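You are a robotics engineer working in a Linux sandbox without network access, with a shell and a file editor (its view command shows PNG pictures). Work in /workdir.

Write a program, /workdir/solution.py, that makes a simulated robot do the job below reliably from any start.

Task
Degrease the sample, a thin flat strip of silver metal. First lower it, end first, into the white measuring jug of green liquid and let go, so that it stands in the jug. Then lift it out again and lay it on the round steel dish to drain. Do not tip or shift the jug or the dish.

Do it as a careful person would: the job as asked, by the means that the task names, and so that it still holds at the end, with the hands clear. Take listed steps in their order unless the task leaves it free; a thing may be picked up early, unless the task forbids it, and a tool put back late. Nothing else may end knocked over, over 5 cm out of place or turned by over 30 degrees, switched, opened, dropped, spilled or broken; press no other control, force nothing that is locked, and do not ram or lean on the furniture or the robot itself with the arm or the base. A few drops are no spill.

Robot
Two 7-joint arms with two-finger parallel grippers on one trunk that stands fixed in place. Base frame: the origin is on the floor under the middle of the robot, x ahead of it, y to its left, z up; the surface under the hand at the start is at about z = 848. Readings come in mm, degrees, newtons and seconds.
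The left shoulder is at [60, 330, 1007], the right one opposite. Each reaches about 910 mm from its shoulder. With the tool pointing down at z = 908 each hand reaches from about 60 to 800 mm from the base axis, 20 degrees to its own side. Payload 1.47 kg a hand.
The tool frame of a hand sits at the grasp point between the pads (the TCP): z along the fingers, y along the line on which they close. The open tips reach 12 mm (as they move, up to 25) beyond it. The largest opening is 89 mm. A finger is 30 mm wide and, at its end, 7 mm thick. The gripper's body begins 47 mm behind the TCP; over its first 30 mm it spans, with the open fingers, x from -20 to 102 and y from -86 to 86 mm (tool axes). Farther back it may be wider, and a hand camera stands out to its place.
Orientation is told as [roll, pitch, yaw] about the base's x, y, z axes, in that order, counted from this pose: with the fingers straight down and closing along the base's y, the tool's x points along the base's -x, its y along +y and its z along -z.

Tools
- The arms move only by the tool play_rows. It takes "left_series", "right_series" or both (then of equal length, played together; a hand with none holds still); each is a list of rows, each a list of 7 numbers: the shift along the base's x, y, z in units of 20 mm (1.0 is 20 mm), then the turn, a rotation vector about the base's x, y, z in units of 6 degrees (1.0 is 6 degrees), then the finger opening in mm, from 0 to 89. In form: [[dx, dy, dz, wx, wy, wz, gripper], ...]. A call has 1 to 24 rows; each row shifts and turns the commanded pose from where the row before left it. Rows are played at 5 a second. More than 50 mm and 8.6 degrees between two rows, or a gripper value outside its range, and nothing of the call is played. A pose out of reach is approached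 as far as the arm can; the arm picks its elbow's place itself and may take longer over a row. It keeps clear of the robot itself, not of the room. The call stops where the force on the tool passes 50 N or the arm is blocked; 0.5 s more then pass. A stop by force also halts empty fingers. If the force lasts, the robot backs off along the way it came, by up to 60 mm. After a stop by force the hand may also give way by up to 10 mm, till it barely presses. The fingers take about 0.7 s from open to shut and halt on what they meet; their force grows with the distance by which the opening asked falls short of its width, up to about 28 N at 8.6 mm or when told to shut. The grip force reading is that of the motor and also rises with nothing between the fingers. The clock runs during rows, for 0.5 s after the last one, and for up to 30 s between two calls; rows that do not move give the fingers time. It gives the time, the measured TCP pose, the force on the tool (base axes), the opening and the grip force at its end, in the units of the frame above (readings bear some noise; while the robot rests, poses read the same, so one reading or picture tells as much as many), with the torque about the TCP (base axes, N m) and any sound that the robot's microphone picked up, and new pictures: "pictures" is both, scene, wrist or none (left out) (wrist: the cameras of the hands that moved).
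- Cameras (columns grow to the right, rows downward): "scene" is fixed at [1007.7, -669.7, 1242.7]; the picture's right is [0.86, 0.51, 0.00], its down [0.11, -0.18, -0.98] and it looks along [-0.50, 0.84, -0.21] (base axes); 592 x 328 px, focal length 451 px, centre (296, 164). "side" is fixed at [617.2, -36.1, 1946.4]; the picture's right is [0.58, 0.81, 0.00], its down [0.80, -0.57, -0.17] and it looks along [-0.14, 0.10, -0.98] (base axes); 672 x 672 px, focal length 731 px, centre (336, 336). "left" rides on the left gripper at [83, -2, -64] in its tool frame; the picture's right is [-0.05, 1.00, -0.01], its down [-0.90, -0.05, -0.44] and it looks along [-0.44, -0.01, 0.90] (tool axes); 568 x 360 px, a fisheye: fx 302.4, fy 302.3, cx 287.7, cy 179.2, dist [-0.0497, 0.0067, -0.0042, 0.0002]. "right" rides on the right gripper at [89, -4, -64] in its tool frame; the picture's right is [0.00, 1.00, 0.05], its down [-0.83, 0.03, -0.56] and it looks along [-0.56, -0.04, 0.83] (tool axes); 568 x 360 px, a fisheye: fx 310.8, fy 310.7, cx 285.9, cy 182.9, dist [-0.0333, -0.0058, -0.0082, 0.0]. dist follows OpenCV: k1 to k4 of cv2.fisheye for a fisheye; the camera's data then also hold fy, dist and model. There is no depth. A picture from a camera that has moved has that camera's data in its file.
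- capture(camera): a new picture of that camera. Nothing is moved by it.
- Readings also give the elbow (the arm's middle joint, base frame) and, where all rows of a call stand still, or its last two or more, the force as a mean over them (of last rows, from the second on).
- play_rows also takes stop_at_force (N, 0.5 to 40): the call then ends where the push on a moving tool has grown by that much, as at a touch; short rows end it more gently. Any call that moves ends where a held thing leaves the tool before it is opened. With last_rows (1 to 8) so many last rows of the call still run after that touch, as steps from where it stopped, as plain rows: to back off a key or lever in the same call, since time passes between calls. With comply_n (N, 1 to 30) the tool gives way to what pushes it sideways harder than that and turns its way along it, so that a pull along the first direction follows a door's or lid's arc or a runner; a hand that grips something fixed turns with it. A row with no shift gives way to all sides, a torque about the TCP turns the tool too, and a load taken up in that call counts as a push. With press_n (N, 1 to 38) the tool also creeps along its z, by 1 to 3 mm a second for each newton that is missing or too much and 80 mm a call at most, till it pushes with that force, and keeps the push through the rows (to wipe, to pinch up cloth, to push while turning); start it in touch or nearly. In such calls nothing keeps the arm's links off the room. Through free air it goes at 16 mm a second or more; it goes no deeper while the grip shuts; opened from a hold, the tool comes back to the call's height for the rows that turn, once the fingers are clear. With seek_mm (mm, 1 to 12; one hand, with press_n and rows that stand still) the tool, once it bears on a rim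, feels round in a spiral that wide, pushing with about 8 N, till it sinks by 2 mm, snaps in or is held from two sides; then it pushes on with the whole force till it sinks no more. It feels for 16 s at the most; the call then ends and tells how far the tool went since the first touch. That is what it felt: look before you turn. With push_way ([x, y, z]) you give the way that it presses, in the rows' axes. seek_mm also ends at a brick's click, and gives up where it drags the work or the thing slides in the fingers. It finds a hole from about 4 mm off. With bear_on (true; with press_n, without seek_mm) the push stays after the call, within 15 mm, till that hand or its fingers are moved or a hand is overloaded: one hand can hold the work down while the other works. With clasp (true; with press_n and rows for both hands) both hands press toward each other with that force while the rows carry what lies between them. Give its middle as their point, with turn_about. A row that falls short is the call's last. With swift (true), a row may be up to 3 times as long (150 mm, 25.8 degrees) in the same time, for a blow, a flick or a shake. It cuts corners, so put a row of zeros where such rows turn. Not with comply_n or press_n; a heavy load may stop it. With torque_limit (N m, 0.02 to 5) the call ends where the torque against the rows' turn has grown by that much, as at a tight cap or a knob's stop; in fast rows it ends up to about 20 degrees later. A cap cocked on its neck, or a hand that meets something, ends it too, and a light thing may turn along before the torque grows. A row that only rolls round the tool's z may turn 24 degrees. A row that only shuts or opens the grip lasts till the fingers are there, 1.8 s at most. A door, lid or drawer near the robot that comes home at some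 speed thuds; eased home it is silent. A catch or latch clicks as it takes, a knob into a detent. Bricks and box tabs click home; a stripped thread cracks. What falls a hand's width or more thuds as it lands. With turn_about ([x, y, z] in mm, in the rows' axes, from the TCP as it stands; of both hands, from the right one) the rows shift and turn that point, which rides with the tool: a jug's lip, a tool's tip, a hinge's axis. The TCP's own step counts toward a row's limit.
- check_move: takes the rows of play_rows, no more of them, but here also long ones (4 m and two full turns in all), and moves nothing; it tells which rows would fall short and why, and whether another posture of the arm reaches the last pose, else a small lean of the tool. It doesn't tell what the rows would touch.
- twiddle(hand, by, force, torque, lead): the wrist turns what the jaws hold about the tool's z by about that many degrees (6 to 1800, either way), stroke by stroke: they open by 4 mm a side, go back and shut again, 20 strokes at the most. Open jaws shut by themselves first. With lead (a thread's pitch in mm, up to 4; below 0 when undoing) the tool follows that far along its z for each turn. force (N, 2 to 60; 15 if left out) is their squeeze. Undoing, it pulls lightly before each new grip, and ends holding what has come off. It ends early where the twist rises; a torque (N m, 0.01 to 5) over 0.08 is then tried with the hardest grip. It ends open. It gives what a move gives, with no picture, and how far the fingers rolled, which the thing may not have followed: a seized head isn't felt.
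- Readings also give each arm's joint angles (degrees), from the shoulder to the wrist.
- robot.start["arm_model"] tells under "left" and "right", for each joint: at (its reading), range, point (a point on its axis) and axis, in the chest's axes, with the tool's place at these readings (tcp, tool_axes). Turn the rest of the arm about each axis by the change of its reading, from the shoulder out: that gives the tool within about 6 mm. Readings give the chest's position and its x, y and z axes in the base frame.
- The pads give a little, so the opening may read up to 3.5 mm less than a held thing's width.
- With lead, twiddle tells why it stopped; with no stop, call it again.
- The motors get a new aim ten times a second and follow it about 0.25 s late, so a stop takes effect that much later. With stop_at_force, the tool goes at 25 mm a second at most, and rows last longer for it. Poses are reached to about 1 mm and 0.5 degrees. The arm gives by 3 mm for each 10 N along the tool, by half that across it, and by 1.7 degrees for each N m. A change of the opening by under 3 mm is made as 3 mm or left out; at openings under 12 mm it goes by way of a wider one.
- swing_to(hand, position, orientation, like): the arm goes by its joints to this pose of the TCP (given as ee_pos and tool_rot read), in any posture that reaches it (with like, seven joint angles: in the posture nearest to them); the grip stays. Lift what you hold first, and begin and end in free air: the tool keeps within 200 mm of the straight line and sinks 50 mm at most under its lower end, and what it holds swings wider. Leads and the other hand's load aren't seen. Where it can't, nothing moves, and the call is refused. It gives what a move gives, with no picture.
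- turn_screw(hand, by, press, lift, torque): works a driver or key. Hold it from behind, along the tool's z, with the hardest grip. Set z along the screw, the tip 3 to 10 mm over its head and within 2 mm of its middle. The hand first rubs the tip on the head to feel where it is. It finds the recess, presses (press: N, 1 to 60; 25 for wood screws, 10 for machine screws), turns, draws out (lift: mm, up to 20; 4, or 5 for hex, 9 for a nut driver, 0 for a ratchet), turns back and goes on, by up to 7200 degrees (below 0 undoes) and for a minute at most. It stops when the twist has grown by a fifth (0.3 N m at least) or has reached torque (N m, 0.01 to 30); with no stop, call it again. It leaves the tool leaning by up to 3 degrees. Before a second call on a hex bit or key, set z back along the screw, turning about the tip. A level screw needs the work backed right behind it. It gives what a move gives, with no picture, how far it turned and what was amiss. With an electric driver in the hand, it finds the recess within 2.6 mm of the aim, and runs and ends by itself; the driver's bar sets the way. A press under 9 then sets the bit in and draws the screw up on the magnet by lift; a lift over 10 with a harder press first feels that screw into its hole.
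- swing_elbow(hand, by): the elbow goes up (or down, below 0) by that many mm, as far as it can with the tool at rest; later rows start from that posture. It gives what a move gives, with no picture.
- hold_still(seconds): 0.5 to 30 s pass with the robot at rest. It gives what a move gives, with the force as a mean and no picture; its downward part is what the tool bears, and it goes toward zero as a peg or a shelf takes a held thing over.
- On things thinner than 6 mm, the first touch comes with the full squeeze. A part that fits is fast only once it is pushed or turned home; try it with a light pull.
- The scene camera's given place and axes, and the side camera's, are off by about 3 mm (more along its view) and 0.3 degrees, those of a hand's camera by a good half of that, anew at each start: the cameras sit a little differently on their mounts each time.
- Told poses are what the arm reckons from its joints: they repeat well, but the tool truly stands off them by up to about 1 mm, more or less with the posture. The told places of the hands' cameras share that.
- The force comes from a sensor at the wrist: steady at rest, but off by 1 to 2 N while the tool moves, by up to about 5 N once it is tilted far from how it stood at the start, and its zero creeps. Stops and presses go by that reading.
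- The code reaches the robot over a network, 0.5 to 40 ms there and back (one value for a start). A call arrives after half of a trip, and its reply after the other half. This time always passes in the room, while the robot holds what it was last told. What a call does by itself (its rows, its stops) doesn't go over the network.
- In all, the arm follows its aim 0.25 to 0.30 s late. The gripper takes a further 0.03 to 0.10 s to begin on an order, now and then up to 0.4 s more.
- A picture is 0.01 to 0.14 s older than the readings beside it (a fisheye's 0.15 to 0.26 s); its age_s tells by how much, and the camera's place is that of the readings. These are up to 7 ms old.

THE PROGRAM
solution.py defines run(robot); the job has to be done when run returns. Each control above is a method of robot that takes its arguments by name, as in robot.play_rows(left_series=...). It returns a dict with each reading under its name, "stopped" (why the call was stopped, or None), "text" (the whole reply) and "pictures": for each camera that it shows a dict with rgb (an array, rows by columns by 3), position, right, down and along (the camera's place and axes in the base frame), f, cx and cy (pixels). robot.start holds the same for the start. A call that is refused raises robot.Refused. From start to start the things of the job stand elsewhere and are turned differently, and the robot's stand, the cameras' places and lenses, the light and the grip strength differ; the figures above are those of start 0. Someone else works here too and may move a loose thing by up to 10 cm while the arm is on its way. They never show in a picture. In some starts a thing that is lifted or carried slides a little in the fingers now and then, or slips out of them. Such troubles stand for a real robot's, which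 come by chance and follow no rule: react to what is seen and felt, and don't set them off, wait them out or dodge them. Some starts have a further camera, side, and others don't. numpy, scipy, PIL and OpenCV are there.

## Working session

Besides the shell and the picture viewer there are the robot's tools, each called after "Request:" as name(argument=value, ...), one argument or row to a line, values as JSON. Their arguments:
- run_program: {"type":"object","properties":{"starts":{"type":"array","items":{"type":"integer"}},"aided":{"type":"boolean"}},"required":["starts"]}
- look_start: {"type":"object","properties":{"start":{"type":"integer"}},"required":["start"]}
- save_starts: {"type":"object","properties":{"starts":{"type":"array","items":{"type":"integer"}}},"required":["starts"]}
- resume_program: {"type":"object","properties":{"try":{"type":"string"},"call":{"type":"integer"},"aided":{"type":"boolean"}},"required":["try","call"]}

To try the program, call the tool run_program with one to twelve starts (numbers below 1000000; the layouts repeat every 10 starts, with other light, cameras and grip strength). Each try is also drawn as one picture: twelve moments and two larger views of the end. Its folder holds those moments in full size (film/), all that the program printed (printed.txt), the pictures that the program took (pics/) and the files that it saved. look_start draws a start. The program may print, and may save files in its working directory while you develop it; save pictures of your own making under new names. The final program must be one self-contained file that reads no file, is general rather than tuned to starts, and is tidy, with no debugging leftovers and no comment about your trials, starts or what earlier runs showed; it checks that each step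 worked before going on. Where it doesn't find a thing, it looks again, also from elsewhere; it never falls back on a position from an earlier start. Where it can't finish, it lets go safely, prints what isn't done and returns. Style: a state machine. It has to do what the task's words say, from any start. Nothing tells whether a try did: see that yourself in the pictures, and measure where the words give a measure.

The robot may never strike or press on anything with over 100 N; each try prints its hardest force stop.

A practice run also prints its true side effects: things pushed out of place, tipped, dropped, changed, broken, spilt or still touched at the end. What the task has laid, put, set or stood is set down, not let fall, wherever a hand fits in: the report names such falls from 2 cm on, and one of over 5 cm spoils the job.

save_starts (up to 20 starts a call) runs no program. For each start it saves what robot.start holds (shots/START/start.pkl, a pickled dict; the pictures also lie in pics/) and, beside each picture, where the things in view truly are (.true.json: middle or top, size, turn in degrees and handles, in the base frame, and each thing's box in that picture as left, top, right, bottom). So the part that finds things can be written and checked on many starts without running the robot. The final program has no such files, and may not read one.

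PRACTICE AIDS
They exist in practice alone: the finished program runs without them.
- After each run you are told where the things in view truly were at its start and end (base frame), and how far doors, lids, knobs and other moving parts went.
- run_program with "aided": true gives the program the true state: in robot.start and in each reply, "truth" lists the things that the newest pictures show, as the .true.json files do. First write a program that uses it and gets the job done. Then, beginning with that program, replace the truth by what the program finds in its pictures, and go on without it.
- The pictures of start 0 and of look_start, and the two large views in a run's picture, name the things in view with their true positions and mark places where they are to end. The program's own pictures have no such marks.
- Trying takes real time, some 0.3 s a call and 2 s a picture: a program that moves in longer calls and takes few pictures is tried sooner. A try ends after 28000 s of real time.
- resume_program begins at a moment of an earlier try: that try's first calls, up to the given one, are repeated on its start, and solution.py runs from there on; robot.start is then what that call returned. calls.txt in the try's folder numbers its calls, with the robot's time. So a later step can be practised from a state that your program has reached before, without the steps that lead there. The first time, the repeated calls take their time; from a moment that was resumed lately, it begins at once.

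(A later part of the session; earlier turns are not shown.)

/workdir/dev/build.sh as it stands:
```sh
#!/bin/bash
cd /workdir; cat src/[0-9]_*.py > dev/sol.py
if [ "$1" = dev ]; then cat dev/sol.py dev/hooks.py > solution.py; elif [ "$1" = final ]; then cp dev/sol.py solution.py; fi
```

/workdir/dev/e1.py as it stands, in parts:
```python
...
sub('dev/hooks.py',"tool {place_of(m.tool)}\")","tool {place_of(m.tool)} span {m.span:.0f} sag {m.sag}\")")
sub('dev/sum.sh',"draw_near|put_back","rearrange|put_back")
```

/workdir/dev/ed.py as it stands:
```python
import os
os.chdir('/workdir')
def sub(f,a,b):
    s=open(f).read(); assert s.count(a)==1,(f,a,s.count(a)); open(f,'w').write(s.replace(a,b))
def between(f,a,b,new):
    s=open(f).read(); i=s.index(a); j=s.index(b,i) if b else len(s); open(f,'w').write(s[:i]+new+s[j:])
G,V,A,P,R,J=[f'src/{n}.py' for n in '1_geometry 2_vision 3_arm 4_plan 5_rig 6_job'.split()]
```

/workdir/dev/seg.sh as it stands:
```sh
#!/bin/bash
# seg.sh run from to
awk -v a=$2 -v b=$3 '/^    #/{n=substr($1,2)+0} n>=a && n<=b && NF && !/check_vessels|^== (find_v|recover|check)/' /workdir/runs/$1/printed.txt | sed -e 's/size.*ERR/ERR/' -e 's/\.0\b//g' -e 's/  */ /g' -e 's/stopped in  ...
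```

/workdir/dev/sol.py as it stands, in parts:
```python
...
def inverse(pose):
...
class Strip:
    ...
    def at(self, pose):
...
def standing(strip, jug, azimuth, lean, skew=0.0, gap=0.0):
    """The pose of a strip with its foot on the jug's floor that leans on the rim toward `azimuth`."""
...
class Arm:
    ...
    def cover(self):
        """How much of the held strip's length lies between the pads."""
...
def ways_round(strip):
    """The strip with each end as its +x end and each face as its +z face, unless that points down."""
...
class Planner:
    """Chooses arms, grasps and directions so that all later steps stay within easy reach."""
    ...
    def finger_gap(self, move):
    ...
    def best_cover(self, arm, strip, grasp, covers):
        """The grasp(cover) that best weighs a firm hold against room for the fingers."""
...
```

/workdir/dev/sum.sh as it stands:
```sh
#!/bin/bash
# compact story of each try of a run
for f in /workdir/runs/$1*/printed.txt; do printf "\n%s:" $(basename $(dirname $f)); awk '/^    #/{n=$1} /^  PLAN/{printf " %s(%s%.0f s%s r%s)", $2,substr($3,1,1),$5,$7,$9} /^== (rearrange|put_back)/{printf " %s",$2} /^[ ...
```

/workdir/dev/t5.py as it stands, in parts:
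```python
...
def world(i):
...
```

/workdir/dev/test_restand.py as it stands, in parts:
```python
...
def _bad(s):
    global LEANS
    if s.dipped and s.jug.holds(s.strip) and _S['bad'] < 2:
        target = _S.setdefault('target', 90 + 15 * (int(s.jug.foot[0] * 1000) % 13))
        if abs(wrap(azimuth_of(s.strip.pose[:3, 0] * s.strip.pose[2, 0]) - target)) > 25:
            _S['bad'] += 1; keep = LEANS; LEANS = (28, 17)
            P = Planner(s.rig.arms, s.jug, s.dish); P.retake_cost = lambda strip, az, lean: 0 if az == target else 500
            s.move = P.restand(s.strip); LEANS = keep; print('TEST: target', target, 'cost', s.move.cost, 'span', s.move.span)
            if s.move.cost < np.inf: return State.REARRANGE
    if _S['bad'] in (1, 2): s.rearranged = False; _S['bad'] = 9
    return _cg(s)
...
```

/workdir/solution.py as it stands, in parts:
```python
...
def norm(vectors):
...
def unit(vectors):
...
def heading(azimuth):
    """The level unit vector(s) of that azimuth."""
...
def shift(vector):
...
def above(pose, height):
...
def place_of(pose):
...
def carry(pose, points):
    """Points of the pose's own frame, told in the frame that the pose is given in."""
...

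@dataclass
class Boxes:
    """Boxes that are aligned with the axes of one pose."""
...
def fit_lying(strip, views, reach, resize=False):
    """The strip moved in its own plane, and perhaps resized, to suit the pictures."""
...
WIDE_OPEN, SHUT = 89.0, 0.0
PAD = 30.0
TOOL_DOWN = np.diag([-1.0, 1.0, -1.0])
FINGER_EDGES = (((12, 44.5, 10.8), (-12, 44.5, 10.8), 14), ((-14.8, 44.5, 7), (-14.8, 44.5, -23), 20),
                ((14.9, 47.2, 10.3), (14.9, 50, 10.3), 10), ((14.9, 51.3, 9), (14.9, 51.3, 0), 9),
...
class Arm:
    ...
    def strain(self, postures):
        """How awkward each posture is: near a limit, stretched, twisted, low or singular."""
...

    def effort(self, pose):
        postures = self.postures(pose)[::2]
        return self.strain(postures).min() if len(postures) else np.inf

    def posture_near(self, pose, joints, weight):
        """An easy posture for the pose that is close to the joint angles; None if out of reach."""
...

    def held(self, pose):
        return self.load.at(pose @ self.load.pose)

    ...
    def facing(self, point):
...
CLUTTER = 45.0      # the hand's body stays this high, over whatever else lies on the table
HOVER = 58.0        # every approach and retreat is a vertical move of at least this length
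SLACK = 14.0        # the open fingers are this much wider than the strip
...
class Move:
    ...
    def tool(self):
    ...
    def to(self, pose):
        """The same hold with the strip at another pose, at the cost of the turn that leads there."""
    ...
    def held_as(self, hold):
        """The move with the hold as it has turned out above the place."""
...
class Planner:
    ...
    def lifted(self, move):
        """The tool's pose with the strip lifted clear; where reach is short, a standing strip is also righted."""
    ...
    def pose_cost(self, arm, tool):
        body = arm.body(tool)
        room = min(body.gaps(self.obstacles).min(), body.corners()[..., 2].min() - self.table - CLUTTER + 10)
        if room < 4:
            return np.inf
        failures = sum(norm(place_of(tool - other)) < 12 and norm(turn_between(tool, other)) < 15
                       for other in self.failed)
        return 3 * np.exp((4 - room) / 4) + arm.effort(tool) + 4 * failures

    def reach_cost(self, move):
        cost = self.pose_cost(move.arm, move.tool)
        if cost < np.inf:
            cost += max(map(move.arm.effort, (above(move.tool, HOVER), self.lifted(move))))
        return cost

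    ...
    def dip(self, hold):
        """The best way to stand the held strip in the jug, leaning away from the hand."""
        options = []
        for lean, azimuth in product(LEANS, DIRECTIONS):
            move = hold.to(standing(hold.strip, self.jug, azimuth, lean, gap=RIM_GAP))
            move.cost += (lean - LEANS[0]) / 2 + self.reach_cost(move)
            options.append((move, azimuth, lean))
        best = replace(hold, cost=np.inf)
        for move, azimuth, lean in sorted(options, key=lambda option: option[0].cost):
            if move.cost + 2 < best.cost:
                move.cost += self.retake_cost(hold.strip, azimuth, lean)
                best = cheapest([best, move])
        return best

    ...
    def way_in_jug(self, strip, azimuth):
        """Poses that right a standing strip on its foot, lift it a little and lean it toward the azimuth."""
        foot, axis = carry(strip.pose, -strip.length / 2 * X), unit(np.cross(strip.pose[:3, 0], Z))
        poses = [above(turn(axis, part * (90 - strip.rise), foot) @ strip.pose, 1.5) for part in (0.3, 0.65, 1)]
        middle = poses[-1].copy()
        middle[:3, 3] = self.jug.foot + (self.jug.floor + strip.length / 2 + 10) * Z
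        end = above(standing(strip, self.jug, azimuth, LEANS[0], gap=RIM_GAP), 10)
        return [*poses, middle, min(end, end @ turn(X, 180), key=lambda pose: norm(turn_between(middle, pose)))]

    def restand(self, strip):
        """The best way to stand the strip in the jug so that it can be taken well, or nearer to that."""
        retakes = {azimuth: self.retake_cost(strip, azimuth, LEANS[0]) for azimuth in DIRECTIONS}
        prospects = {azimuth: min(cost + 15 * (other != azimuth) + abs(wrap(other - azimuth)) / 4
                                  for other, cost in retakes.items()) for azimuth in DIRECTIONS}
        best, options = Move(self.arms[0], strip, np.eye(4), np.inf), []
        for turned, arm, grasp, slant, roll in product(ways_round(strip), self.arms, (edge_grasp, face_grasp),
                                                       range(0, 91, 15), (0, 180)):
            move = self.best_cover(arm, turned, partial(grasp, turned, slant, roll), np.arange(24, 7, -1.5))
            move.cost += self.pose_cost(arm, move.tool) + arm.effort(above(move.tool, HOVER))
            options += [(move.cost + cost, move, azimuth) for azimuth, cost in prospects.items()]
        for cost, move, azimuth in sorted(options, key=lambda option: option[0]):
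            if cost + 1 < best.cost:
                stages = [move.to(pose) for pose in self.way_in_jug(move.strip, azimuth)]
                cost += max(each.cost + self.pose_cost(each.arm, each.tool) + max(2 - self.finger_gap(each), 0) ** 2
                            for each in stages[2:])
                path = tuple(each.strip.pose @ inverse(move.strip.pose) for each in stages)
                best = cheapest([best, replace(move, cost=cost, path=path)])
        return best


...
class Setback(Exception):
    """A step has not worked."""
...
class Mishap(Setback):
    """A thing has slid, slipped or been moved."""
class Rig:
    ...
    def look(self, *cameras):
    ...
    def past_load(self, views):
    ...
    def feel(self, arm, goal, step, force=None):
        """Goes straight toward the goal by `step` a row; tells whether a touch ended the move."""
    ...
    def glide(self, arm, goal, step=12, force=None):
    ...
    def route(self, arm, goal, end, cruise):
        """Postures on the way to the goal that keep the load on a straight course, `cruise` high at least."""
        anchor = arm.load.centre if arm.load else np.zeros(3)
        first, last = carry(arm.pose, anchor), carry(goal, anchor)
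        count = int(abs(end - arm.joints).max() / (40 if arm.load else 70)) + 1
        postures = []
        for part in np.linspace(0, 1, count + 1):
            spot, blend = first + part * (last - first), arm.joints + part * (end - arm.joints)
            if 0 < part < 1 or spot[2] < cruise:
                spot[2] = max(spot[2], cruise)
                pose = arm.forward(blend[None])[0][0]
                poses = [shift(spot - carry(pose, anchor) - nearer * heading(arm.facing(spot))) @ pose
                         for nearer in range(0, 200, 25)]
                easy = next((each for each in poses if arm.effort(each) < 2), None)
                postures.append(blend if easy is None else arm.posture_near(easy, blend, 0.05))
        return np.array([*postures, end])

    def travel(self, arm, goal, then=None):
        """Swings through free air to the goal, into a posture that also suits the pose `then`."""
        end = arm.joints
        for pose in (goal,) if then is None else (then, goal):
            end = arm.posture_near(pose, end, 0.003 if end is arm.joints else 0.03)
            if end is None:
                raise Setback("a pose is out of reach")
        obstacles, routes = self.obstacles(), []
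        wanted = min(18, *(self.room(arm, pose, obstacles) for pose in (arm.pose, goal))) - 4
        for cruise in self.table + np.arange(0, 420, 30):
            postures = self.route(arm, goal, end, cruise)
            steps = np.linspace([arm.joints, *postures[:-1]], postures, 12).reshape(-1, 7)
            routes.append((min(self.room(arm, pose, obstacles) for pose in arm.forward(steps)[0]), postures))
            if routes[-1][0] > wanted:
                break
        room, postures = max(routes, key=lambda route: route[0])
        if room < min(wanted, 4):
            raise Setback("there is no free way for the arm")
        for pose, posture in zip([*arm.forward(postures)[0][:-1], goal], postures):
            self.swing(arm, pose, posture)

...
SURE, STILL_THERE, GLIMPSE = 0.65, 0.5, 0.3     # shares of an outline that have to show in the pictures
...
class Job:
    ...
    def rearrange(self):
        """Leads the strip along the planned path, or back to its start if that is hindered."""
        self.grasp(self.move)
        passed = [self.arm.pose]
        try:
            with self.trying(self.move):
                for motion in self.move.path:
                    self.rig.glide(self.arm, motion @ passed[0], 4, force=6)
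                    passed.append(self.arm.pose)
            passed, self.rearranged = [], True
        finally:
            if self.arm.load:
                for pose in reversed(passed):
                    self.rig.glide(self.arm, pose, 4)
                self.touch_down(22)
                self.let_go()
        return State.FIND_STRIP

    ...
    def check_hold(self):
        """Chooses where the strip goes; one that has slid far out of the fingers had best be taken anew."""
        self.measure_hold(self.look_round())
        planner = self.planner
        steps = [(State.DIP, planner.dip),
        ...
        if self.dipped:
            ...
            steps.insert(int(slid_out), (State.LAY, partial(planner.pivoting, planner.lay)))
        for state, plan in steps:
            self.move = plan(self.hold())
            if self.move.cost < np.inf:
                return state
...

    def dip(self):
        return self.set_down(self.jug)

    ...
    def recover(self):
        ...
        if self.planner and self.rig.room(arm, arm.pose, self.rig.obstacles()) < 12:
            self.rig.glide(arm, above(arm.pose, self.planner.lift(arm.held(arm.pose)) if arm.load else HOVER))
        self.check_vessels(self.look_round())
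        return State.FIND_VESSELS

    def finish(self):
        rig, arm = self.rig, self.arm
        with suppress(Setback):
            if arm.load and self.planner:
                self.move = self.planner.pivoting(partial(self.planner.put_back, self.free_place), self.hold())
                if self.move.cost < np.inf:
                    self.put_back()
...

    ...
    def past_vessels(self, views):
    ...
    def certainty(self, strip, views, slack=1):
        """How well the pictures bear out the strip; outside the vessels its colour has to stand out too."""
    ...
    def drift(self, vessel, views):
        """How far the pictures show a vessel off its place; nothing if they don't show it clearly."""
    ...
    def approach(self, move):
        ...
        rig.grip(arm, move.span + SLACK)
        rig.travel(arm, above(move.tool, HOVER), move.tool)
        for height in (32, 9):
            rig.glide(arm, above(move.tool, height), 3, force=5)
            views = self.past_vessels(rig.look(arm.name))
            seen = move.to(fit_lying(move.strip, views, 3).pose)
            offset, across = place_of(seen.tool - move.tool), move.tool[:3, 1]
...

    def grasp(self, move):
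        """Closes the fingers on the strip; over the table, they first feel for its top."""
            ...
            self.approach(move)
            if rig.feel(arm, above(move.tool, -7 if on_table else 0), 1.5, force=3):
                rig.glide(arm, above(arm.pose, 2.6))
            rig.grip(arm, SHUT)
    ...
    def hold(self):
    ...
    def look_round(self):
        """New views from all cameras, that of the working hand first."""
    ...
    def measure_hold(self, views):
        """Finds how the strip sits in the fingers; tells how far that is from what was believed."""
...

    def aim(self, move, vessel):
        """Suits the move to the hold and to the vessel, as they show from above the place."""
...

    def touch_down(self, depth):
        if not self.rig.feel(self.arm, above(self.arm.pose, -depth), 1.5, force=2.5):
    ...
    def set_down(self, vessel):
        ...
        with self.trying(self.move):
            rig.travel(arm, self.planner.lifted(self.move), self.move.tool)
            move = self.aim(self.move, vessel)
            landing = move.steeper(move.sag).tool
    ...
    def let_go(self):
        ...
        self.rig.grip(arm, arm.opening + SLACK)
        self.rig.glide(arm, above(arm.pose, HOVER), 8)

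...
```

```bash
cd /workdir/dev; OMP_NUM_THREADS=1 python vw.py 1 1.3 012_start168/v23; cd ..; bash dev/seg.sh 012_start164 165 245 | grep -v "drift\|strip_near" | cut -c1-135 | head -48
```

```text
 #168 243s swing r [827.8 -154.9 1140. ] F[-1.4 1.2 -3.3] g39.9/23.5 dq 1 bar [843, -143, 1059] y-133 t92 rel [55.5 1.6 62.1] 
 #169 244s swing r [799. -121. 1126.3] F[-1.2 1.4 -2.8] g39.9/23.5 dq 1 bar [842, -145, 1060] y134 t79 rel [55.2 0.6 61.5] 
 #170 246s swing r [770.2 -119.7 1090.9] F[-1. 1. -3.3] g39.9/24.2 dq 1 bar [841, -146, 1058] y150 t52 rel [54.2 0.4 62. ] 
 #171 248s swing r [760.4 -150.5 1063.6] F[-0.8 1.4 -2. ] g39.9/23.9 dq 2 bar [826, -129, 1008] y-161 t46 rel [4.6 -0.9 88.5] 
 #172 249s swing r [771.8 -192.1 1063.4] F[-0.4 1.1 -2.6] g39.9/23.6 dq 1 bar [838, -171, 1008] y-163 t45 rel [6.7 -2.1 88.6] 
 #173 251s swing r [797. -212.8 1090.2] F[-1.1 0.6 -3.1] g39.9/24 dq 3 bar [862, -196, 1033] y-167 t79 rel [7. -1.3 87.9] 
 #174 252s swing r [819.9 -196.1 1124.8] F[-1.6 0.6 -3.1] g39.9/23.6 dq 0 bar [885, -186, 1066] y-173 t117 rel [7.7 -0.5 88. ] 
 #175 254s swing r [824.6 -152. 1140.6] F[-1.2 0.2 -2.5] g39.9/23.6 dq 2 bar [864, -151, 1063] y-179 t110 rel [41. 0.9 76.8] 
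 #176 255s swing r [824.9 -151.7 1135.2] F[-1.1 0.7 -3. ] g39.9/24.1 dq 0 bar [864, -151, 1057] y-179 t110 rel [41.4 0.6 77. ] 
 SEE measure_hold v42 sup 0.87 [0.96, 0.77, 1, 0.79] strip [863.9 -151.5 1058.2] az -179.7 tilt 70.3 ERR [-0.1 -0.5 1.2] (yaw -179 tilt
DIP: the strip has slid in the fingers
 SEE measure_hold v48 sup 0.87 [0.97, 0.76, 1, 0.79] strip [863.9 -151.5 1058.2] az -179.7 tilt 70.3 ERR [-0.1 -0.5 1.2] (yaw -179 tilt
 PLAN dip right cost 999 slant 55 roll 0 g [85.6 -0. 10.8] az -180 rise 70.3 tool [824.8 -151.7 1135.1] span 40 sag 0
 PLAN pivoting right cost 1.2 slant 55 roll 0 g [85.6 -0. 10.8] az -150 rise 13.1 tool [751.7 66.8 913.2] span 40 sag 0
== lay #191 t=261 cpu=66
 #192 266s swing r [825.1 -151.5 1137.2] F[-1.1 0.6 -3.1] g39.9/23.9 dq 2 bar [864, -151, 1059] y-179 t110 rel [41.3 0.4 76.9] 
 #193 268s swing r [818. -120.5 1131.2] F[-0.8 0.7 -2.8] g39.9/23.6 dq 2 bar [853, -86, 1059] y-125 t95 rel [42. 0.2 76.6] 
 #194 269s swing r [801.3 -76.4 1113.6] F[-1.3 1. -2.5] g39.9/23.8 dq 1 bar [843, -21, 1061] y-120 t67 rel [42. 0.4 76.3] 
 #195 270s swing r [776.5 -12.6 1095.7] F[-1.2 0.8 -3.3] g39.9/23.6 dq 2 bar [828, 1, 1025] y-173 t72 rel [-13. -1.4 87.5] 
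 #196 272s swing r [752. 66.9 1090.2] F[-1. 1.2 -3.2] g39.9/24.1 dq 2 bar [788, 89, 1013] y-150 t67 rel [-20.3 -1.7 85.6] 
 #197 273s swing r [751.8 67.1 970.3] F[-0.8 1.5 -3. ] g39.9/23.4 dq 1 bar [808, 101, 912] y-150 t41 rel [9.8 -1.5 87.2] 
 SEE measure_hold v51 sup 0.84 [0.95, 0.92, 0.66, 0.78] strip [808.6 99.8 911.9] az -150.2 tilt 41.1 ERR [0.6 -1.2 -1.1] (yaw -150 tilt
 #203 282s play_ r [778.7 81.8 1028.4] F[-1.4 1.2 -3.4] g39.9/23.6 bar [816, 104, 954] y-150 t65 rel [-17.5 -0.5 84.3] 
 SEE measure_hold v55 sup 0.81 [0.83, 0.92, 0.7, 0.67] strip [815.6 103.4 953.4] az -149.9 tilt 64.5 ERR [-0.4 -1.6 -0.6] (yaw -150 til
LAY: the strip has slid in the fingers
 #209 289s play_ r [779.3 81.5 1086.4] F[-0.8 1.7 -3.5] g39.9/23.9 bar [816, 104, 1011] y-150 t65 rel [-18.5 -1.1 84.8] 
 SEE measure_hold v60 sup 0.82 [0.85, 0.91, 0.87, 0.41] strip [815.9 102.7 1011.1] az -149.9 tilt 64.7 ERR [-0.1 -1.3 0.1] (yaw -150 ti
 PLAN pivoting right cost 10.8 slant 67 roll 0 g [86.1 0. 6.5] az -150 rise 13.1 tool [750.5 66.1 909.1] span 40 sag 40
== lay #219 t=291 cpu=79
 #220 296s swing r [797.3 92.6 1045.1] F[-1.7 0.7 -4.1] g39.9/23.5 dq 1 bar [843, 121, 978] y-149 t57 rel [-22.1 -1.3 83.1] 
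 SEE measure_hold v63 sup 0.72 [0.74, 0.85, 0.83, 0.35] strip [843.4 119.6 978. ] az -149.6 tilt 56.8 ERR [-0.6 -1.4 -0. ] (yaw -149 ti
 #226 303s play_ r [802.8 96.3 1049.7] F[-1.5 0.9 -3.6] g39.9/23.6 bar [849, 124, 983] y-150 t58 rel [-21.6 -1.6 83. ] 
 SEE measure_hold v67 sup 0.82 [0.83, 0.92, 0.82, 0.62] strip [849.1 122.5 982.8] az -150.7 tilt 57.8 ERR [0.1 -1.5 -0.2] (yaw -150 til
 #232 309s play_ r [803.9 96.9 1050.6] F[-1.5 1.3 -3.7] g39.9/23.1 bar [850, 125, 983] y-149 t58 rel [-22.5 -1. 83.5] 
 #233 311s play_ r [805. 97.1 1012.8] F[-1.3 1.2 -3.7] g39.9/23.5 bar [851, 125, 946] y-149 t58 rel [-22. -0.9 82.9] 
 #234 315s play_ r [805.1 97.2 993.6] F[-1.2 1.4 -2.5] g39.9/23.6 bar [850, 125, 926] y-149 t59 rel [-23.4 -1.3 82.5] STOP
 #235 317s play_ r [790.6 89.4 981.6] F[-2.1 1.7 -0.3] g39.9/23.6 bar [843, 120, 920] y-150 t50 rel [-13.9 -0.7 85.3] 
 #236 319s play_ r [778.4 81. 968.6] F[-0.9 1.7 -1.6] g39.9/24.5 bar [837, 116, 913] y-150 t42 rel [-3.8 -1. 87.9] 
 #237 321s play_ r [767.6 75.6 952.4] F[-1.3 0.6 -0.9] g39.9/23.8 bar [831, 113, 905] y-150 t33 rel [6. -1.1 87.3] 
 #238 323s play_ r [758.2 70.2 934. ] F[-1. 1.5 -1.5] g39.9/24.1 bar [826, 111, 896] y-150 t24 rel [16.1 -0.8 86.3] 
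 #239 325s play_ r [751.9 65.7 914.7] F[-2.1 1.1 -2.1] g39.9/24.1 bar [823, 107, 886] y-150 t15 rel [26. -0.5 83.1] 
 #240 327s play_ r [752.2 66.1 915.2] F[-1.6 1.2 -0.9] g53.5/0.2 bar [825, 107, 882] y-150 t13 
 #241 329s play_ r [752.5 65.8 973.2] F[-1.7 1.2 -1.2] g53.5/0.1 bar [825, 107, 882] y-150 t13 
== find_strip #241 t=329 cpu=87
 #242 330s swing r [751.9 35.1 987.3] F[-1. 1.2 -0.5] g53.5/0.1 dq 1 bar [825, 107, 882] y-150 t13 
 #245 333s swing r [719.8 92.1 982.7] F[-1.2 1. -0.9] g53.5/0 dq 1 bar [825, 107, 882] y-150 t13 
== finish #247 t=334 cpu=94
```

View /workdir/dev/a.png

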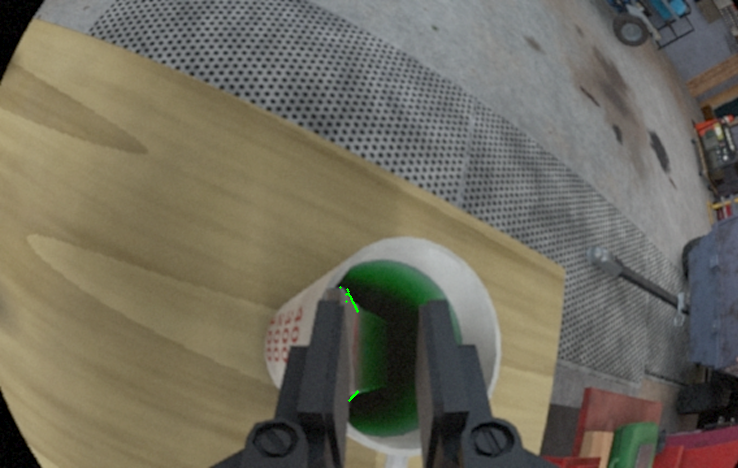

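```bash
cd /workdir; bash dev/seg.sh 012_start164 146 168 | grep -v "drift" | cut -c1-135 | tail -16; cd dev; cat > t12.py <<'E'
from t5 import *
arms,jug,dish,strip=world(0); P=Planner(arms,jug,dish)
for lean in (13,16,20):
  s=strip.at(standing(strip,jug,180,lean)); o=''
  for t in ways_round(s):
   o+='\n'
   for sl in (0,15,25,30,35,40,50,60):
    m=P.best_cover(arms[0],t,partial(edge_grasp,t,sl,0),np.arange(30,9,-1.5)); a=arms[0]; a.opening=40; a.load=t.at(inverse(m.grasp))
    o+=f' s{sl}: {a.cover()}/{P.finger_gap(m):.1f}'
  print(lean,o)
E
OMP_NUM_THREADS=1 python t12.py
```

```text
== take #149 t=210 cpu=51
 #150 214s play_ r [777.6 -116.4 1062.3] F[-1.1 0.6 -0.4] g54/0 bar [853, -138, 923] y32 t77 
 #151 216s swing r [816.2 -127.2 1055.6] F[-0.9 0.5 -0.5] g54/0.2 dq 2 bar [853, -138, 923] y32 t77 
 #152 218s swing r [854.7 -137.4 1049.7] F[-0.8 0.6 -0.7] g54/0.1 dq 2 bar [853, -138, 923] y32 t77 
 #153 220s play_ r [854.8 -137.7 1023.8] F[-1. 1. -0.5] g54/0 bar [853, -138, 923] y32 t77 
 SEE approach v37 sup 1.00 [1] strip [853.3 -138.5 924.1] az 31.1 tilt 76.4 ERR [0.3 -0.5 1.1] (yaw 32 tilt 77)
 #156 224s play_ r [854.5 -137.8 1000.1] F[-1.1 1.1 -0.1] g54/0.1 bar [853, -138, 923] y32 t77 
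 SEE approach v38 sup 1.00 [1] strip [853.3 -138.8 923.5] az 32.8 tilt 76.4 ERR [0.3 -0.8 0.5] (yaw 32 tilt 77)
 #159 227s play_ r [854.9 -136.9 991.8] F[-1.3 1. -0.5] g54/0 bar [853, -138, 923] y32 t77 
 #160 228s play_ r [855. -137.1 992. ] F[-1. 1. -0.5] g39.9/24 bar [853, -137, 923] y33 t77 rel [46.9 0.8 50.7] 
 #161 230s play_ r [855. -136.2 1006.3] F[-1.2 1.5 0.6] g39.9/22.6 bar [854, -135, 924] y29 t79 rel [54.8 1.2 61.4] 
 #162 233s play_ r [827.2 -155.7 1120.9] F[-1.3 1.4 -4.1] g39.9/23.7 bar [842, -144, 1040] y-133 t92 rel [55.6 1.6 61.7] 
 SEE measure_hold v39 sup 0.89 [0.91, 0.93, 0.92, 0.56] strip [841.3 -146.1 1040.8] az -100.4 tilt 89.7 ERR [-0.7 -2.1 0.8] (yaw -133 t
 PLAN dip right cost 14.4 slant 35 roll 0 g [80.1 -0. 16.3] az 0 rise 79 tool [853.6 -151.9 1004.7] span 40 sag 0
== dip #167 t=234 cpu=58
 #168 243s swing r [827.8 -154.9 1140. ] F[-1.4 1.2 -3.3] g39.9/23.5 dq 1 bar [843, -143, 1059] y-133 t92 rel [55.5 1.6 62.1] 
13 
 s0: 26/3.5 s15: 28/2.9 s25: 29/2.6 s30: 29/3.2 s35: 29/3.1 s40: 29/3.1 s50: 30/2.4 s60: 29/3.3
 s0: 26/3.5 s15: 28/2.9 s25: 29/3.0 s30: 29/2.6 s35: 28/3.0 s40: 27/2.7 s50: 25/3.1 s60: 26/2.4
16 
 s0: 25/3.4 s15: 28/2.5 s25: 28/3.1 s30: 28/3.0 s35: 28/3.1 s40: 27/3.0 s50: 28/2.6 s60: 29/2.4
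 s0: 25/3.4 s15: 28/2.3 s25: 28/2.4 s30: 27/2.8 s35: 26/2.5 s40: 26/2.1 s50: 24/2.6 s60: 25/2.3
20 
 s0: 23/2.1 s15: 26/2.0 s25: 26/2.8 s30: 27/2.1 s35: 26/2.1 s40: 26/2.3 s50: 27/2.2 s60: 26/3.1
 s0: 23/2.1 s15: 25/2.5 s25: 25/2.3 s30: 24/2.0 s35: 23/1.8 s40: 21/2.3 s50: 21/2.3 s60: 22/2.5
```

```bash
cd /workdir/dev; cat > e3.py <<'E'
from ed import *
sub(P,"foot) @ strip.pose, 1.5) for","foot) @ strip.pose, 4.5) for")
sub(J,"self.rig.glide(self.arm, pose, 4)\n","self.rig.glide(self.arm, above(pose, 4), 4)\n")
between(J,"            views = self.past_vessels(rig.look(arm.name))\n","    def grasp(self",'''            offset, across = self.offset_of(move, rig.look(arm.name)), move.tool[:3, 1]
            move.strip = move.strip.at(shift(offset @ across * across) @ move.strip.pose)

    def offset_of(self, move, views):
        """How far the strip shows off its place; fingers over its faces hide it, so then the jug tells."""
        if move.span < move.strip.width / 2:
            return self.drift(self.jug, views)
        views = self.past_vessels(views)
        seen = move.to(fit_lying(move.strip, views, 3).pose)
        offset = place_of(seen.tool - move.tool)
        if self.certainty(seen.strip, views, 3) < STILL_THERE or norm(offset[:2]) > 9:
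            raise Mishap("the strip is no longer where it was")
        return offset

''')
sub(A,'''    def effort(self, pose):
        postures = self.postures(pose)[::2]
        return self.strain(postures).min() if len(postures) else np.inf
''','''    def effort(self, pose, weight=0.0):
        """The strain of the easiest posture for the pose, plus `weight` for each degree on the way to it."""
        postures = self.postures(pose)[::2]
        return min(self.strain(postures) + weight * norm(postures - self.joints)) if len(postures) else np.inf
''')
sub(A,"PAD = 30.0\n","PAD = 30.0\nEMPTY_SWING, LADEN_SWING = 0.003, 0.01      # what a degree of joint travel weighs against strain\n")
sub(P,"arm.effort(tool) + 4 * failures","arm.effort(tool, LADEN_SWING if arm.load else 0) + 4 * failures")
sub(R,'''        end = arm.joints
        for pose in (goal,) if then is None else (then, goal):
            end = arm.posture_near(pose, end, 0.003 if end is arm.joints else 0.03)
''','''        end, weight = arm.joints, LADEN_SWING if arm.load else EMPTY_SWING
        for pose in (goal,) if then is None else (then, goal):
            end, weight = arm.posture_near(pose, end, weight), 0.03
''')
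sub('dev/test_restand.py',"90 + 15 * (int(s.jug.foot[0] * 1000) % 13)","(90, 285)[int(s.jug.foot[0] * 1000) % 2]")
sub('dev/test_restand.py',"'cost', s.move.cost, 'span', s.move.span","f'cost {s.move.cost:.0f} span {s.move.span:.0f}'")
sub('dev/test_restand.py',"> 25:","> 12:")
sub('dev/test_restand.py',"(28, 17)","(25, 17)")
sub('dev/sum.sh','printf " %s(%s%.0f s%s r%s)", $2,substr($3,1,1),$5,$7,$9','printf " %s(%s%.0f s%d%s%s)", $2,substr($3,1,1),$5,$7,($(NF-2)<10?" FACE":""),($NF>0?" sag" $NF:"")')
sub('dev/sum.sh',"s/the strip has //g;","s/the strip has //g; s/pivoting/lay/g; s/#[0-9]* END//;")
E
python e3.py; cd ..; bash dev/build.sh dev; cat dev/test_restand.py >> solution.py
```

```text
(no output)
```

Request:
run_program(
  starts=[173,178,183,188,174],
  aided=true,
)

```text
start 173: the program ran to its end; ended at 252 s after 162 calls; force stops 0; side effects: none; picture: runs/013_start173/film.png
truly, at the start (base frame, mm): marked flat bar middle [443.0, -157.0, 857.0], turned -42.0 degrees; measuring jug middle [799.0, -232.0, 909.0], turned -35.0 degrees; steel parts dish middle [626.0, -108.0, 875.0], turned -77.0 degrees
truly, at the end (base frame, mm): marked flat bar middle [622.0, -94.0, 887.0], turned -74.0 degrees; measuring jug middle [799.0, -231.0, 909.0], turned -35.0 degrees; steel parts dish middle [626.0, -108.0, 875.0], turned -77.0 degrees

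start 178: the program ran to its end; ended at 338 s after 214 calls; force stops 0; side effects: none; picture: runs/013_start178/film.png
truly, at the start (base frame, mm): marked flat bar middle [732.0, 144.0, 861.0], turned -151.0 degrees; measuring jug middle [788.0, -86.0, 914.0], turned 143.0 degrees; steel parts dish middle [606.0, 11.0, 879.0], turned -49.0 degrees
truly, at the end (base frame, mm): marked flat bar middle [595.0, 1.0, 891.0], turned -135.0 degrees; measuring jug middle [789.0, -84.0, 914.0], turned 141.0 degrees; steel parts dish middle [606.0, 11.0, 879.0], turned -49.0 degrees; lift table pump handle middle [279.0, -407.0, 795.0], turned to 0.0 degrees (shut 0.0, open 40.0)
truly, parts that move: lift table pump handle turns from 0 (shut) to 40 (open) degrees: 0 at the start, 0 to 0 on the way, 0 at the end

start 183: the program ran to its end; ended at 704 s after 455 calls; force stops 0; side effects: none; picture: runs/013_start183/film.png
truly, at the start (base frame, mm): marked flat bar middle [443.0, -157.0, 857.0], turned -42.0 degrees; measuring jug middle [799.0, -232.0, 909.0], turned -35.0 degrees; steel parts dish middle [626.0, -108.0, 875.0], turned -77.0 degrees
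truly, at the end (base frame, mm): marked flat bar middle [783.0, -210.0, 919.0], turned -94.0 degrees; measuring jug middle [798.0, -229.0, 909.0], turned -36.0 degrees; steel parts dish middle [626.0, -108.0, 875.0], turned -77.0 degrees

start 188: the program ran to its end; ended at 371 s after 281 calls; force stops 0; side effects: none; picture: runs/013_start188/film.png
truly, at the start (base frame, mm): marked flat bar middle [732.0, 144.0, 861.0], turned -151.0 degrees; measuring jug middle [788.0, -86.0, 914.0], turned 143.0 degrees; steel parts dish middle [606.0, 11.0, 879.0], turned -49.0 degrees; wire brush middle [581.0, 180.0, 879.0], turned -161.0 degrees
truly, at the end (base frame, mm): marked flat bar middle [610.0, -1.0, 891.0], turned -75.0 degrees; measuring jug middle [788.0, -86.0, 914.0], turned 143.0 degrees; steel parts dish middle [606.0, 11.0, 879.0], turned -49.0 degrees; lift table pump handle middle [279.0, -407.0, 795.0], turned to 0.0 degrees (shut 0.0, open 40.0)
truly, parts that move: lift table pump handle turns from 0 (shut) to 40 (open) degrees: 0 at the start, 0 to 0 on the way, 0 at the end

start 174: the program ran to its end; ended at 518 s after 402 calls; force stops 0; side effects: none; picture: runs/013_start174/film.png
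truly, at the start (base frame, mm): marked flat bar middle [536.0, -274.0, 853.0], turned 52.0 degrees; measuring jug middle [842.0, -142.0, 905.0], turned 35.0 degrees; steel parts dish middle [833.0, 115.0, 871.0], turned -155.0 degrees
truly, at the end (base frame, mm): marked flat bar middle [825.0, 109.0, 882.0], turned -146.0 degrees; measuring jug middle [843.0, -140.0, 905.0], turned 32.0 degrees; steel parts dish middle [834.0, 115.0, 871.0], turned -155.0 degrees
```

```bash
cd /workdir; bash dev/sum.sh 013 750
```

```text
013_start173: take(r4 s0) dip(r6 s0) #66 TEST: target 90 cost 21 span 40; rearrange #93 TEST: target 90 cost 33 span 40; rearrange take(r9 s0) lay(r2 s2) #162 Done: ; 162 calls 251.9 s cpu 44;

013_start174: take(r15 s0) dip(r15 s-1) #64 TEST: target 90 cost 26 span 40; rearrange #90 TEST: target 90 cost 38 span 40; rearrange #110 REARRANGE: the hand has fallen short of its goal; take(l999 s0) restand(r44 s90 FACE) rearrange #134 REARRANGE: the fingers have not closed squarely on the strip; take(l999 s0) restand(r60 s90 FACE) rearrange #157 REARRANGE: the hand has met something on its way; take(l999 s0) restand(r61 s90 FACE) rearrange #178 REARRANGE: the hand has met something on its way; take(l999 s0) restand(r37 s0) rearrange take(r13 s35) lay(r8 s35) #244 LAY: slid; #250 RECOVER: the hand has fallen short of its goal; #251 RECOVER: the hand has fallen short of its goal; #252 RECOVER: the hand has fallen short of its goal; lay(r19 s82 sag50)

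013_start178: take(l9 s0) dip(l10 s0) #68 TEST: target 285 cost 28 span 40; rearrange #99 TEST: target 285 cost 24 span 6; rearrange take(l999 s0) restand(r40 s90 FACE) rearrange #132 REARRANGE: the hand has met something on its way; take(l999 s0) restand(r55 s90 FACE) rearrange #155 !! moved jug [788, -87, 914] -> [789, -84, 914]; take(l3 s15) lay(l2 s20) #214 Done: ; 214 calls 338.2 s cpu 70;

013_start183: take(r5 s0) #41 TAKE: slipped; take(r6 s0) dip(r7 s-1) #99 TEST: target 90 cost 21 span 40; rearrange take(r21 s0) restand(r26 s0) rearrange #138 REARRANGE: slipped; take(l999 s0) restand(r47 s90 FACE) rearrange #159 REARRANGE: the hand has met something on its way; take(l999 s0) restand(r50 s90 FACE) rearrange #178 REARRANGE: the hand has met something on its way; take(l999 s0) restand(r50 s90 FACE) rearrange #200 REARRANGE: the hand has met something on its way; take(l999 s0) restand(r51 s90 FACE) rearrange #220 REARRANGE: the hand has met something on its way; take(l999 s0) restand(r54 s90 FACE) rearrange #239 REARRANGE: the hand has met something on its way; take(l999 s0) restand(r53 s90 FACE) rearrange #260 REARRANGE: the hand has met

013_start188: take(l10 s0) #43 TAKE: slipped; take(l13 s0) #71 TAKE: slipped; take(l13 s0) #98 TAKE: slipped; take(l12 s0) dip(l12 s0) #136 DIP: slid; dip(l9 s17) #167 TEST: target 90 cost 30 span 40; rearrange #184 REARRANGE: slipped; #196 TEST: target 90 cost 28 span 40; rearrange #223 REARRANGE: the hand has met something on its way; take(r7 s30) lay(r2 s33) #281 Done: ; 281 calls 371.2 s cpu 77;
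```

```bash
cd /workdir; bash dev/seg.sh 013_start174 222 300 | grep -v "drift\|approach" | sed 's/F\[[^]]*\]//; s/ERR.*//' | cut -c1-125 | head -50; bash dev/sum.sh 013_start174 3000 | cut -c760-
```

```text
 #222 352s swing r [820.2 -174.2 1054.1]  g53.6/0 dq 2 bar [855, -150, 923] y1 t77 
 #223 354s swing r [856.9 -150.4 1049.6]  g53.6/0.1 dq 1 bar [855, -150, 923] y1 t77 
 #224 357s play_ r [856.8 -150.5 1023.4]  g53.6/0.1 bar [855, -150, 923] y1 t77 
 SEE offset_of v45 sup 0.95 [0.95] strip [854.1 -149.8 921.6] az -1.1 tilt 76 
 #227 360s play_ r [856.8 -150.1 999.5]  g53.6/0 bar [855, -150, 923] y1 t77 
 SEE offset_of v46 sup 0.94 [0.94] strip [854.2 -150.3 921.7] az -0.8 tilt 76 
 #230 363s play_ r [857.1 -150.4 991.1]  g53.6/0.2 bar [855, -150, 923] y1 t77 
 #231 364s play_ r [857.1 -150.1 991. ]  g40/22.7 bar [855, -150, 923] y0 t77 rel [46.4 -0.2 49.8] 
 #232 366s play_ r [856.8 -149.9 1003.5]  g40/21.9 bar [855, -150, 935] y0 t77 rel [46.6 -0.5 50.3] 
 #233 369s play_ r [824.3 -151. 1123.9]  g40/22.6 bar [838, -151, 1057] y22 t90 rel [46.4 -0.2 50.1] 
 SEE measure_hold v47 sup 0.92 [0.85, 0.95, 1, 0.83] strip [837.8 -150.6 1056.3] az -14.8 tilt 89.3 
 PLAN pivoting right cost 8.5 slant 35 roll 0 g [67.9 0. 14. ] az -150 rise -3.7 tool [790.2 89.5 900.7] span 40 sag 0
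== lay #238 t=370 cpu=92
 #239 375s swing r [824.8 -150.7 1126.5]  g40/22 dq 0 bar [838, -151, 1060] y21 t90 rel [46.4 -0.5 49.4] 
 #240 377s swing r [827.8 -116.3 1117.1]  g40/21.9 dq 1 bar [842, -82, 1059] y-92 t78 rel [46.9 0.3 50.5] 
 #241 378s swing r [819.4 -67.4 1095. ]  g40/21.7 dq 3 bar [844, -14, 1060] y-104 t56 rel [47.1 0.5 49.6] 
 #242 380s swing r [803.4 3.2 1073.7]  g40/22.2 dq 3 bar [846, 55, 1059] y-124 t29 rel [47.7 0.3 49.4] 
 #243 381s swing r [746.6 64.9 1069.3]  g40/22.5 dq 1 bar [800, 96, 1031] y-150 t31 rel [24.5 0. 68.4] 
 #244 382s swing r [792.9 92.2 984.6]  g40/21.3 dq 2 bar [806, 99, 934] y30 t96 rel [-22.4 0.7 47.7] 
 SEE measure_hold v50 sup 0.62 [0.59, 0.61, 0.75, 0.32] strip [804.1 98.7 928.7] az -144.2 tilt 89.2 
LAY: the strip has slid in the fingers
 #250 389s play_ r [789.9 88.9 1015.9]  g40/21.9 bar [804, 96, 966] y30 t95 rel [-18.8 1. 48.8] 
RECOVER: the hand has fallen short of its goal
 #251 390s play_ r [788.7 88.5 1027.7]  g40/22.2 bar [802, 96, 978] y30 t95 rel [-19. 0.3 48.4] 
RECOVER: the hand has fallen short of its goal
 #252 391s play_ r [787.7 87.9 1031.6]  g40/21.5 bar [801, 95, 982] y30 t95 rel [-19.1 0.6 48.2] 
RECOVER: the hand has fallen short of its goal
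 SEE measure_hold v56 sup 0.69 [0.33, 0.8, 0.75, 0.48] strip [796.8 93.4 980.2] az 28.7 tilt 86.9 
 PLAN pivoting right cost 19.4 slant 82 roll 0 g [56.2 0. 1.7] az -150 rise 20.3 tool [777.4 82.1 911.3] span 40 sag 50
== lay #262 t=393 cpu=101
 #263 399s swing r [834.5 115.4 1031.7]  g40/21.7 dq 1 bar [864, 132, 992] y-150 t72 rel [-18.5 0.5 48.8] 
 SEE measure_hold v59 sup 0.79 [0.45, 0.81, 0.89, 0.82] strip [861.8 130.7 987.5] az -149.8 tilt 69.8 
LAY: the strip has slid in the fingers
 SEE measure_hold v65 sup 0.78 [0.38, 0.81, 0.89, 0.82] strip [861.9 130.7 987.4] az -149.8 tilt 69.8 
 PLAN pivoting right cost 20.4 slant 81 roll 0 g [57.8 0. 1.5] az -150 rise 20.8 tool [776.4 81.5 912.7] span 40 sag 50
== lay #278 t=406 cpu=109
 #279 411s swing r [835. 115.1 1032.2]  g40/21.8 dq 3 bar [864, 131, 992] y-150 t73 rel [-18.5 0.8 48.7] 
 SEE measure_hold v68 sup 0.75 [0.34, 0.79, 0.9, 0.83] strip [861.2 131.1 988.4] az -149.8 tilt 70.9 
LAY: the strip has slid in the fingers
 SEE measure_hold v74 sup 0.75 [0.31, 0.79, 0.91, 0.83] strip [861.2 131.1 988.1] az -149.8 tilt 70.9 
 PLAN pivoting right cost 20.4 slant 81 roll 0 g [58.2 0. 1.5] az -150 rise 20.8 tool [776. 81.3 912.9] span 40 sag 50
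== lay #294 t=418 cpu=117
 #295 423s swing r [835. 115.9 1033.1]  g40/21.3 dq 1 bar [864, 132, 992] y-150 t73 rel [-19. 0.6 49.3] 
 SEE measure_hold v77 sup 0.76 [0.33, 0.79, 0.91, 0.83] strip [861.2 131.1 988. ] az -149.8 tilt 70.9 
LAY: the strip has slid in the fingers
 SEE measure_hold v83 sup 0.75 [0.32, 0.79, 0.91, 0.82] strip [861.2 131.1 988. ] az -149.8 tilt 70.9 
 PLAN pivoting right cost 20.4 slant 81 roll 0 g [58.4 0. 1.5] az -150 rise 20.8 tool [775.9 81.3 912.9] span 40 sag 50
== lay #310 t=430 cpu=125

g50) #263 LAY: slid; lay(r20 s81 sag50) #279 LAY: slid; lay(r20 s81 sag50) #295 LAY: slid; lay(r20 s81 sag50) #311 LAY: slid; lay(r20 s81 sag50) #327 LAY: slid; lay(r20 s81 sag50) #343 LAY: slid; lay(r20 s81 sag50) #359 LAY: slid; lay(r20 s81 sag50) #375 LAY: slid; lay(r20 s81 sag50) #391 LAY: slid; lay(r999 s131) #402 Not done: laying the strip on the dish.; 402 calls 517.8 s cpu 171;
```

```bash
cd /workdir/dev; cat > e4.py <<'E'
from ed import *
sub(A,'''    def held(self, pose):
''','''    def within_reach(self, pose):
        """The pose, drawn toward the shoulder till it is reached with ease; None if that doesn't help."""
        poses = (shift(-nearer * heading(self.facing(place_of(pose)))) @ pose for nearer in range(0, 200, 25))
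        return next((each for each in poses if self.effort(each) < 2), None)

    def held(self, pose):
''')
sub(A,'''@dataclass
class OpenFingers''','''def withdrawn(tool, distance):
    """The tool's pose moved upward, as steeply as the plane of its pads allows."""
    return shift(distance * unit(Z - tool[2, 1] * tool[:3, 1])) @ tool


@dataclass
class OpenFingers''')
between(R,"                poses = [shift(spot - carry","                postures.append(blend if","                easy = arm.within_reach(shift(spot - carry(pose, anchor)) @ pose)\n")
sub(P,"(above(move.tool, HOVER), self.lifted(move))","(withdrawn(move.tool, HOVER), self.lifted(move))")
sub(P,"arm.effort(above(move.tool, HOVER))","arm.effort(withdrawn(move.tool, HOVER))")
sub(P,"every approach and retreat is a vertical move of at least this length","every approach and retreat is a steep, straight move of at least this length")
sub(J,"rig.travel(arm, above(move.tool, HOVER), move.tool)","rig.travel(arm, withdrawn(move.tool, HOVER), move.tool)")
sub(J,"rig.glide(arm, above(move.tool, height), 3, force=5)","rig.glide(arm, withdrawn(move.tool, height), 3, force=5)")
sub(J,"rig.feel(arm, above(move.tool, -7 if on_table else 0)","rig.feel(arm, withdrawn(move.tool, -7 if on_table else 0)")
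sub(J,"rig.glide(arm, above(arm.pose, 2.6))","rig.glide(arm, withdrawn(arm.pose, 2.6))")
sub(J,"self.rig.glide(arm, above(arm.pose, HOVER), 8)","self.rig.glide(arm, withdrawn(arm.pose, HOVER), 8)")
sub(J,'''            self.rig.glide(arm, above(arm.pose, self.planner.lift(arm.held(arm.pose)) if arm.load else HOVER))
''','''            with suppress(Setback):
                lift = self.planner.lift(arm.held(arm.pose)) if arm.load else HOVER
                self.rig.glide(arm, withdrawn(arm.pose, lift))
''')
between(J,"        for state, plan in steps:\n","    def dip(self)",'''        options = []
        for rank, (state, plan) in enumerate(steps):
            if all(cost > 15 * rank for cost, _, _ in options):
                move = plan(self.hold())
                options.append((move.cost + 15 * rank, state, move))
        cost, state, self.move = min(options, key=lambda option: option[0])
        if cost == np.inf:
            raise Setback("the strip can't be set down as it is held")
        return state

''')
between(J,"    def aim(","    def touch_down",'''    def carry_over(self, move):
        """Carries the strip to above its place, so high that it would clear the dish even if it swung down."""
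        rig, arm, goal = self.rig, self.arm, self.planner.lifted(move)
        lack = rig.table + CLUTTER + move.strip.length + 10 - goal[2, 3]
        higher = arm.within_reach(above(goal, lack)) if lack > 0 else None
        rig.travel(arm, goal if higher is None else higher, move.tool)

    def aim(self, move, vessel):
        """Suits the move to the hold and to the vessel, till the pictures from just above the place agree."""
        for _ in range(5):
            views = self.look_round()
            slid = self.measure_hold(views)
            drift = self.drift(vessel, self.rig.past_load(views[:1])) if vessel else 0
            aimed = move.to(shift(drift) @ move.strip.pose).held_as(self.hold())
            if slid > 8 and self.planner.reach_cost(aimed) > move.cost + 8:
                break
            goal, start = self.planner.lifted(aimed), self.arm.pose
            self.rig.glide(self.arm, goal, 4, force=5)
            if slid < 8 and norm(place_of(goal - start)) < 30:
                return aimed
        raise Mishap("the strip has slid in the fingers")

''')
sub(J,"            rig.travel(arm, self.planner.lifted(self.move), self.move.tool)\n","            self.carry_over(self.move)\n")
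E
python e4.py; cd ..; bash dev/build.sh dev; cat dev/test_restand.py >> solution.py
```

```text
(no output)
```

Request:
run_program(
  starts=[178,183,174,184],
  aided=true,
)

```text
start 178: the program ran to its end; ended at 371 s after 243 calls; force stops 0; side effects: none; picture: runs/014_start178/film.png
truly, at the start (base frame, mm): marked flat bar middle [732.0, 144.0, 861.0], turned -151.0 degrees; measuring jug middle [788.0, -86.0, 914.0], turned 143.0 degrees; steel parts dish middle [606.0, 11.0, 879.0], turned -49.0 degrees
truly, at the end (base frame, mm): marked flat bar middle [597.0, 3.0, 891.0], turned -135.0 degrees; measuring jug middle [787.0, -85.0, 914.0], turned 144.0 degrees; steel parts dish middle [606.0, 11.0, 879.0], turned -49.0 degrees; lift table pump handle middle [279.0, -407.0, 795.0], turned to 0.0 degrees (shut 0.0, open 40.0)
truly, parts that move: lift table pump handle turns from 0 (shut) to 40 (open) degrees: 0 at the start, 0 to 0 on the way, 0 at the end

start 183: the program ran to its end; ended at 351 s after 234 calls; force stops 0; side effects: none; picture: runs/014_start183/film.png
truly, at the start (base frame, mm): marked flat bar middle [443.0, -157.0, 857.0], turned -42.0 degrees; measuring jug middle [799.0, -232.0, 909.0], turned -35.0 degrees; steel parts dish middle [626.0, -108.0, 875.0], turned -77.0 degrees
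truly, at the end (base frame, mm): marked flat bar middle [623.0, -95.0, 886.0], turned 104.0 degrees; measuring jug middle [799.0, -233.0, 909.0], turned -35.0 degrees; steel parts dish middle [626.0, -108.0, 875.0], turned -77.0 degrees

start 174: the program ran to its end; ended at 275 s after 226 calls; force stops 0; side effects: none; picture: runs/014_start174/film.png
truly, at the start (base frame, mm): marked flat bar middle [536.0, -274.0, 853.0], turned 52.0 degrees; measuring jug middle [842.0, -142.0, 905.0], turned 35.0 degrees; steel parts dish middle [833.0, 115.0, 871.0], turned -155.0 degrees
truly, at the end (base frame, mm): marked flat bar middle [855.0, -153.0, 923.0], turned 0.0 degrees; measuring jug middle [844.0, -141.0, 905.0], turned 34.0 degrees; steel parts dish middle [833.0, 115.0, 871.0], turned -155.0 degrees; wire brush middle [870.0, -249.0, 870.0], turned 14.0 degrees; sanding block middle [675.0, -354.0, 865.0], turned -21.0 degrees

start 184: the program ran to its end; ended at 1390 s after 943 calls; force stops 0; side effects: flat bar was dropped, not set down; picture: runs/014_start184/film.png
truly, at the start (base frame, mm): marked flat bar middle [536.0, -274.0, 853.0], turned 52.0 degrees; measuring jug middle [842.0, -142.0, 905.0], turned 35.0 degrees; steel parts dish middle [833.0, 115.0, 871.0], turned -155.0 degrees
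truly, at the end (base frame, mm): marked flat bar middle [613.0, -199.0, 853.0], turned 57.0 degrees; measuring jug middle [842.0, -142.0, 905.0], turned 35.0 degrees; steel parts dish middle [833.0, 115.0, 871.0], turned -155.0 degrees
```

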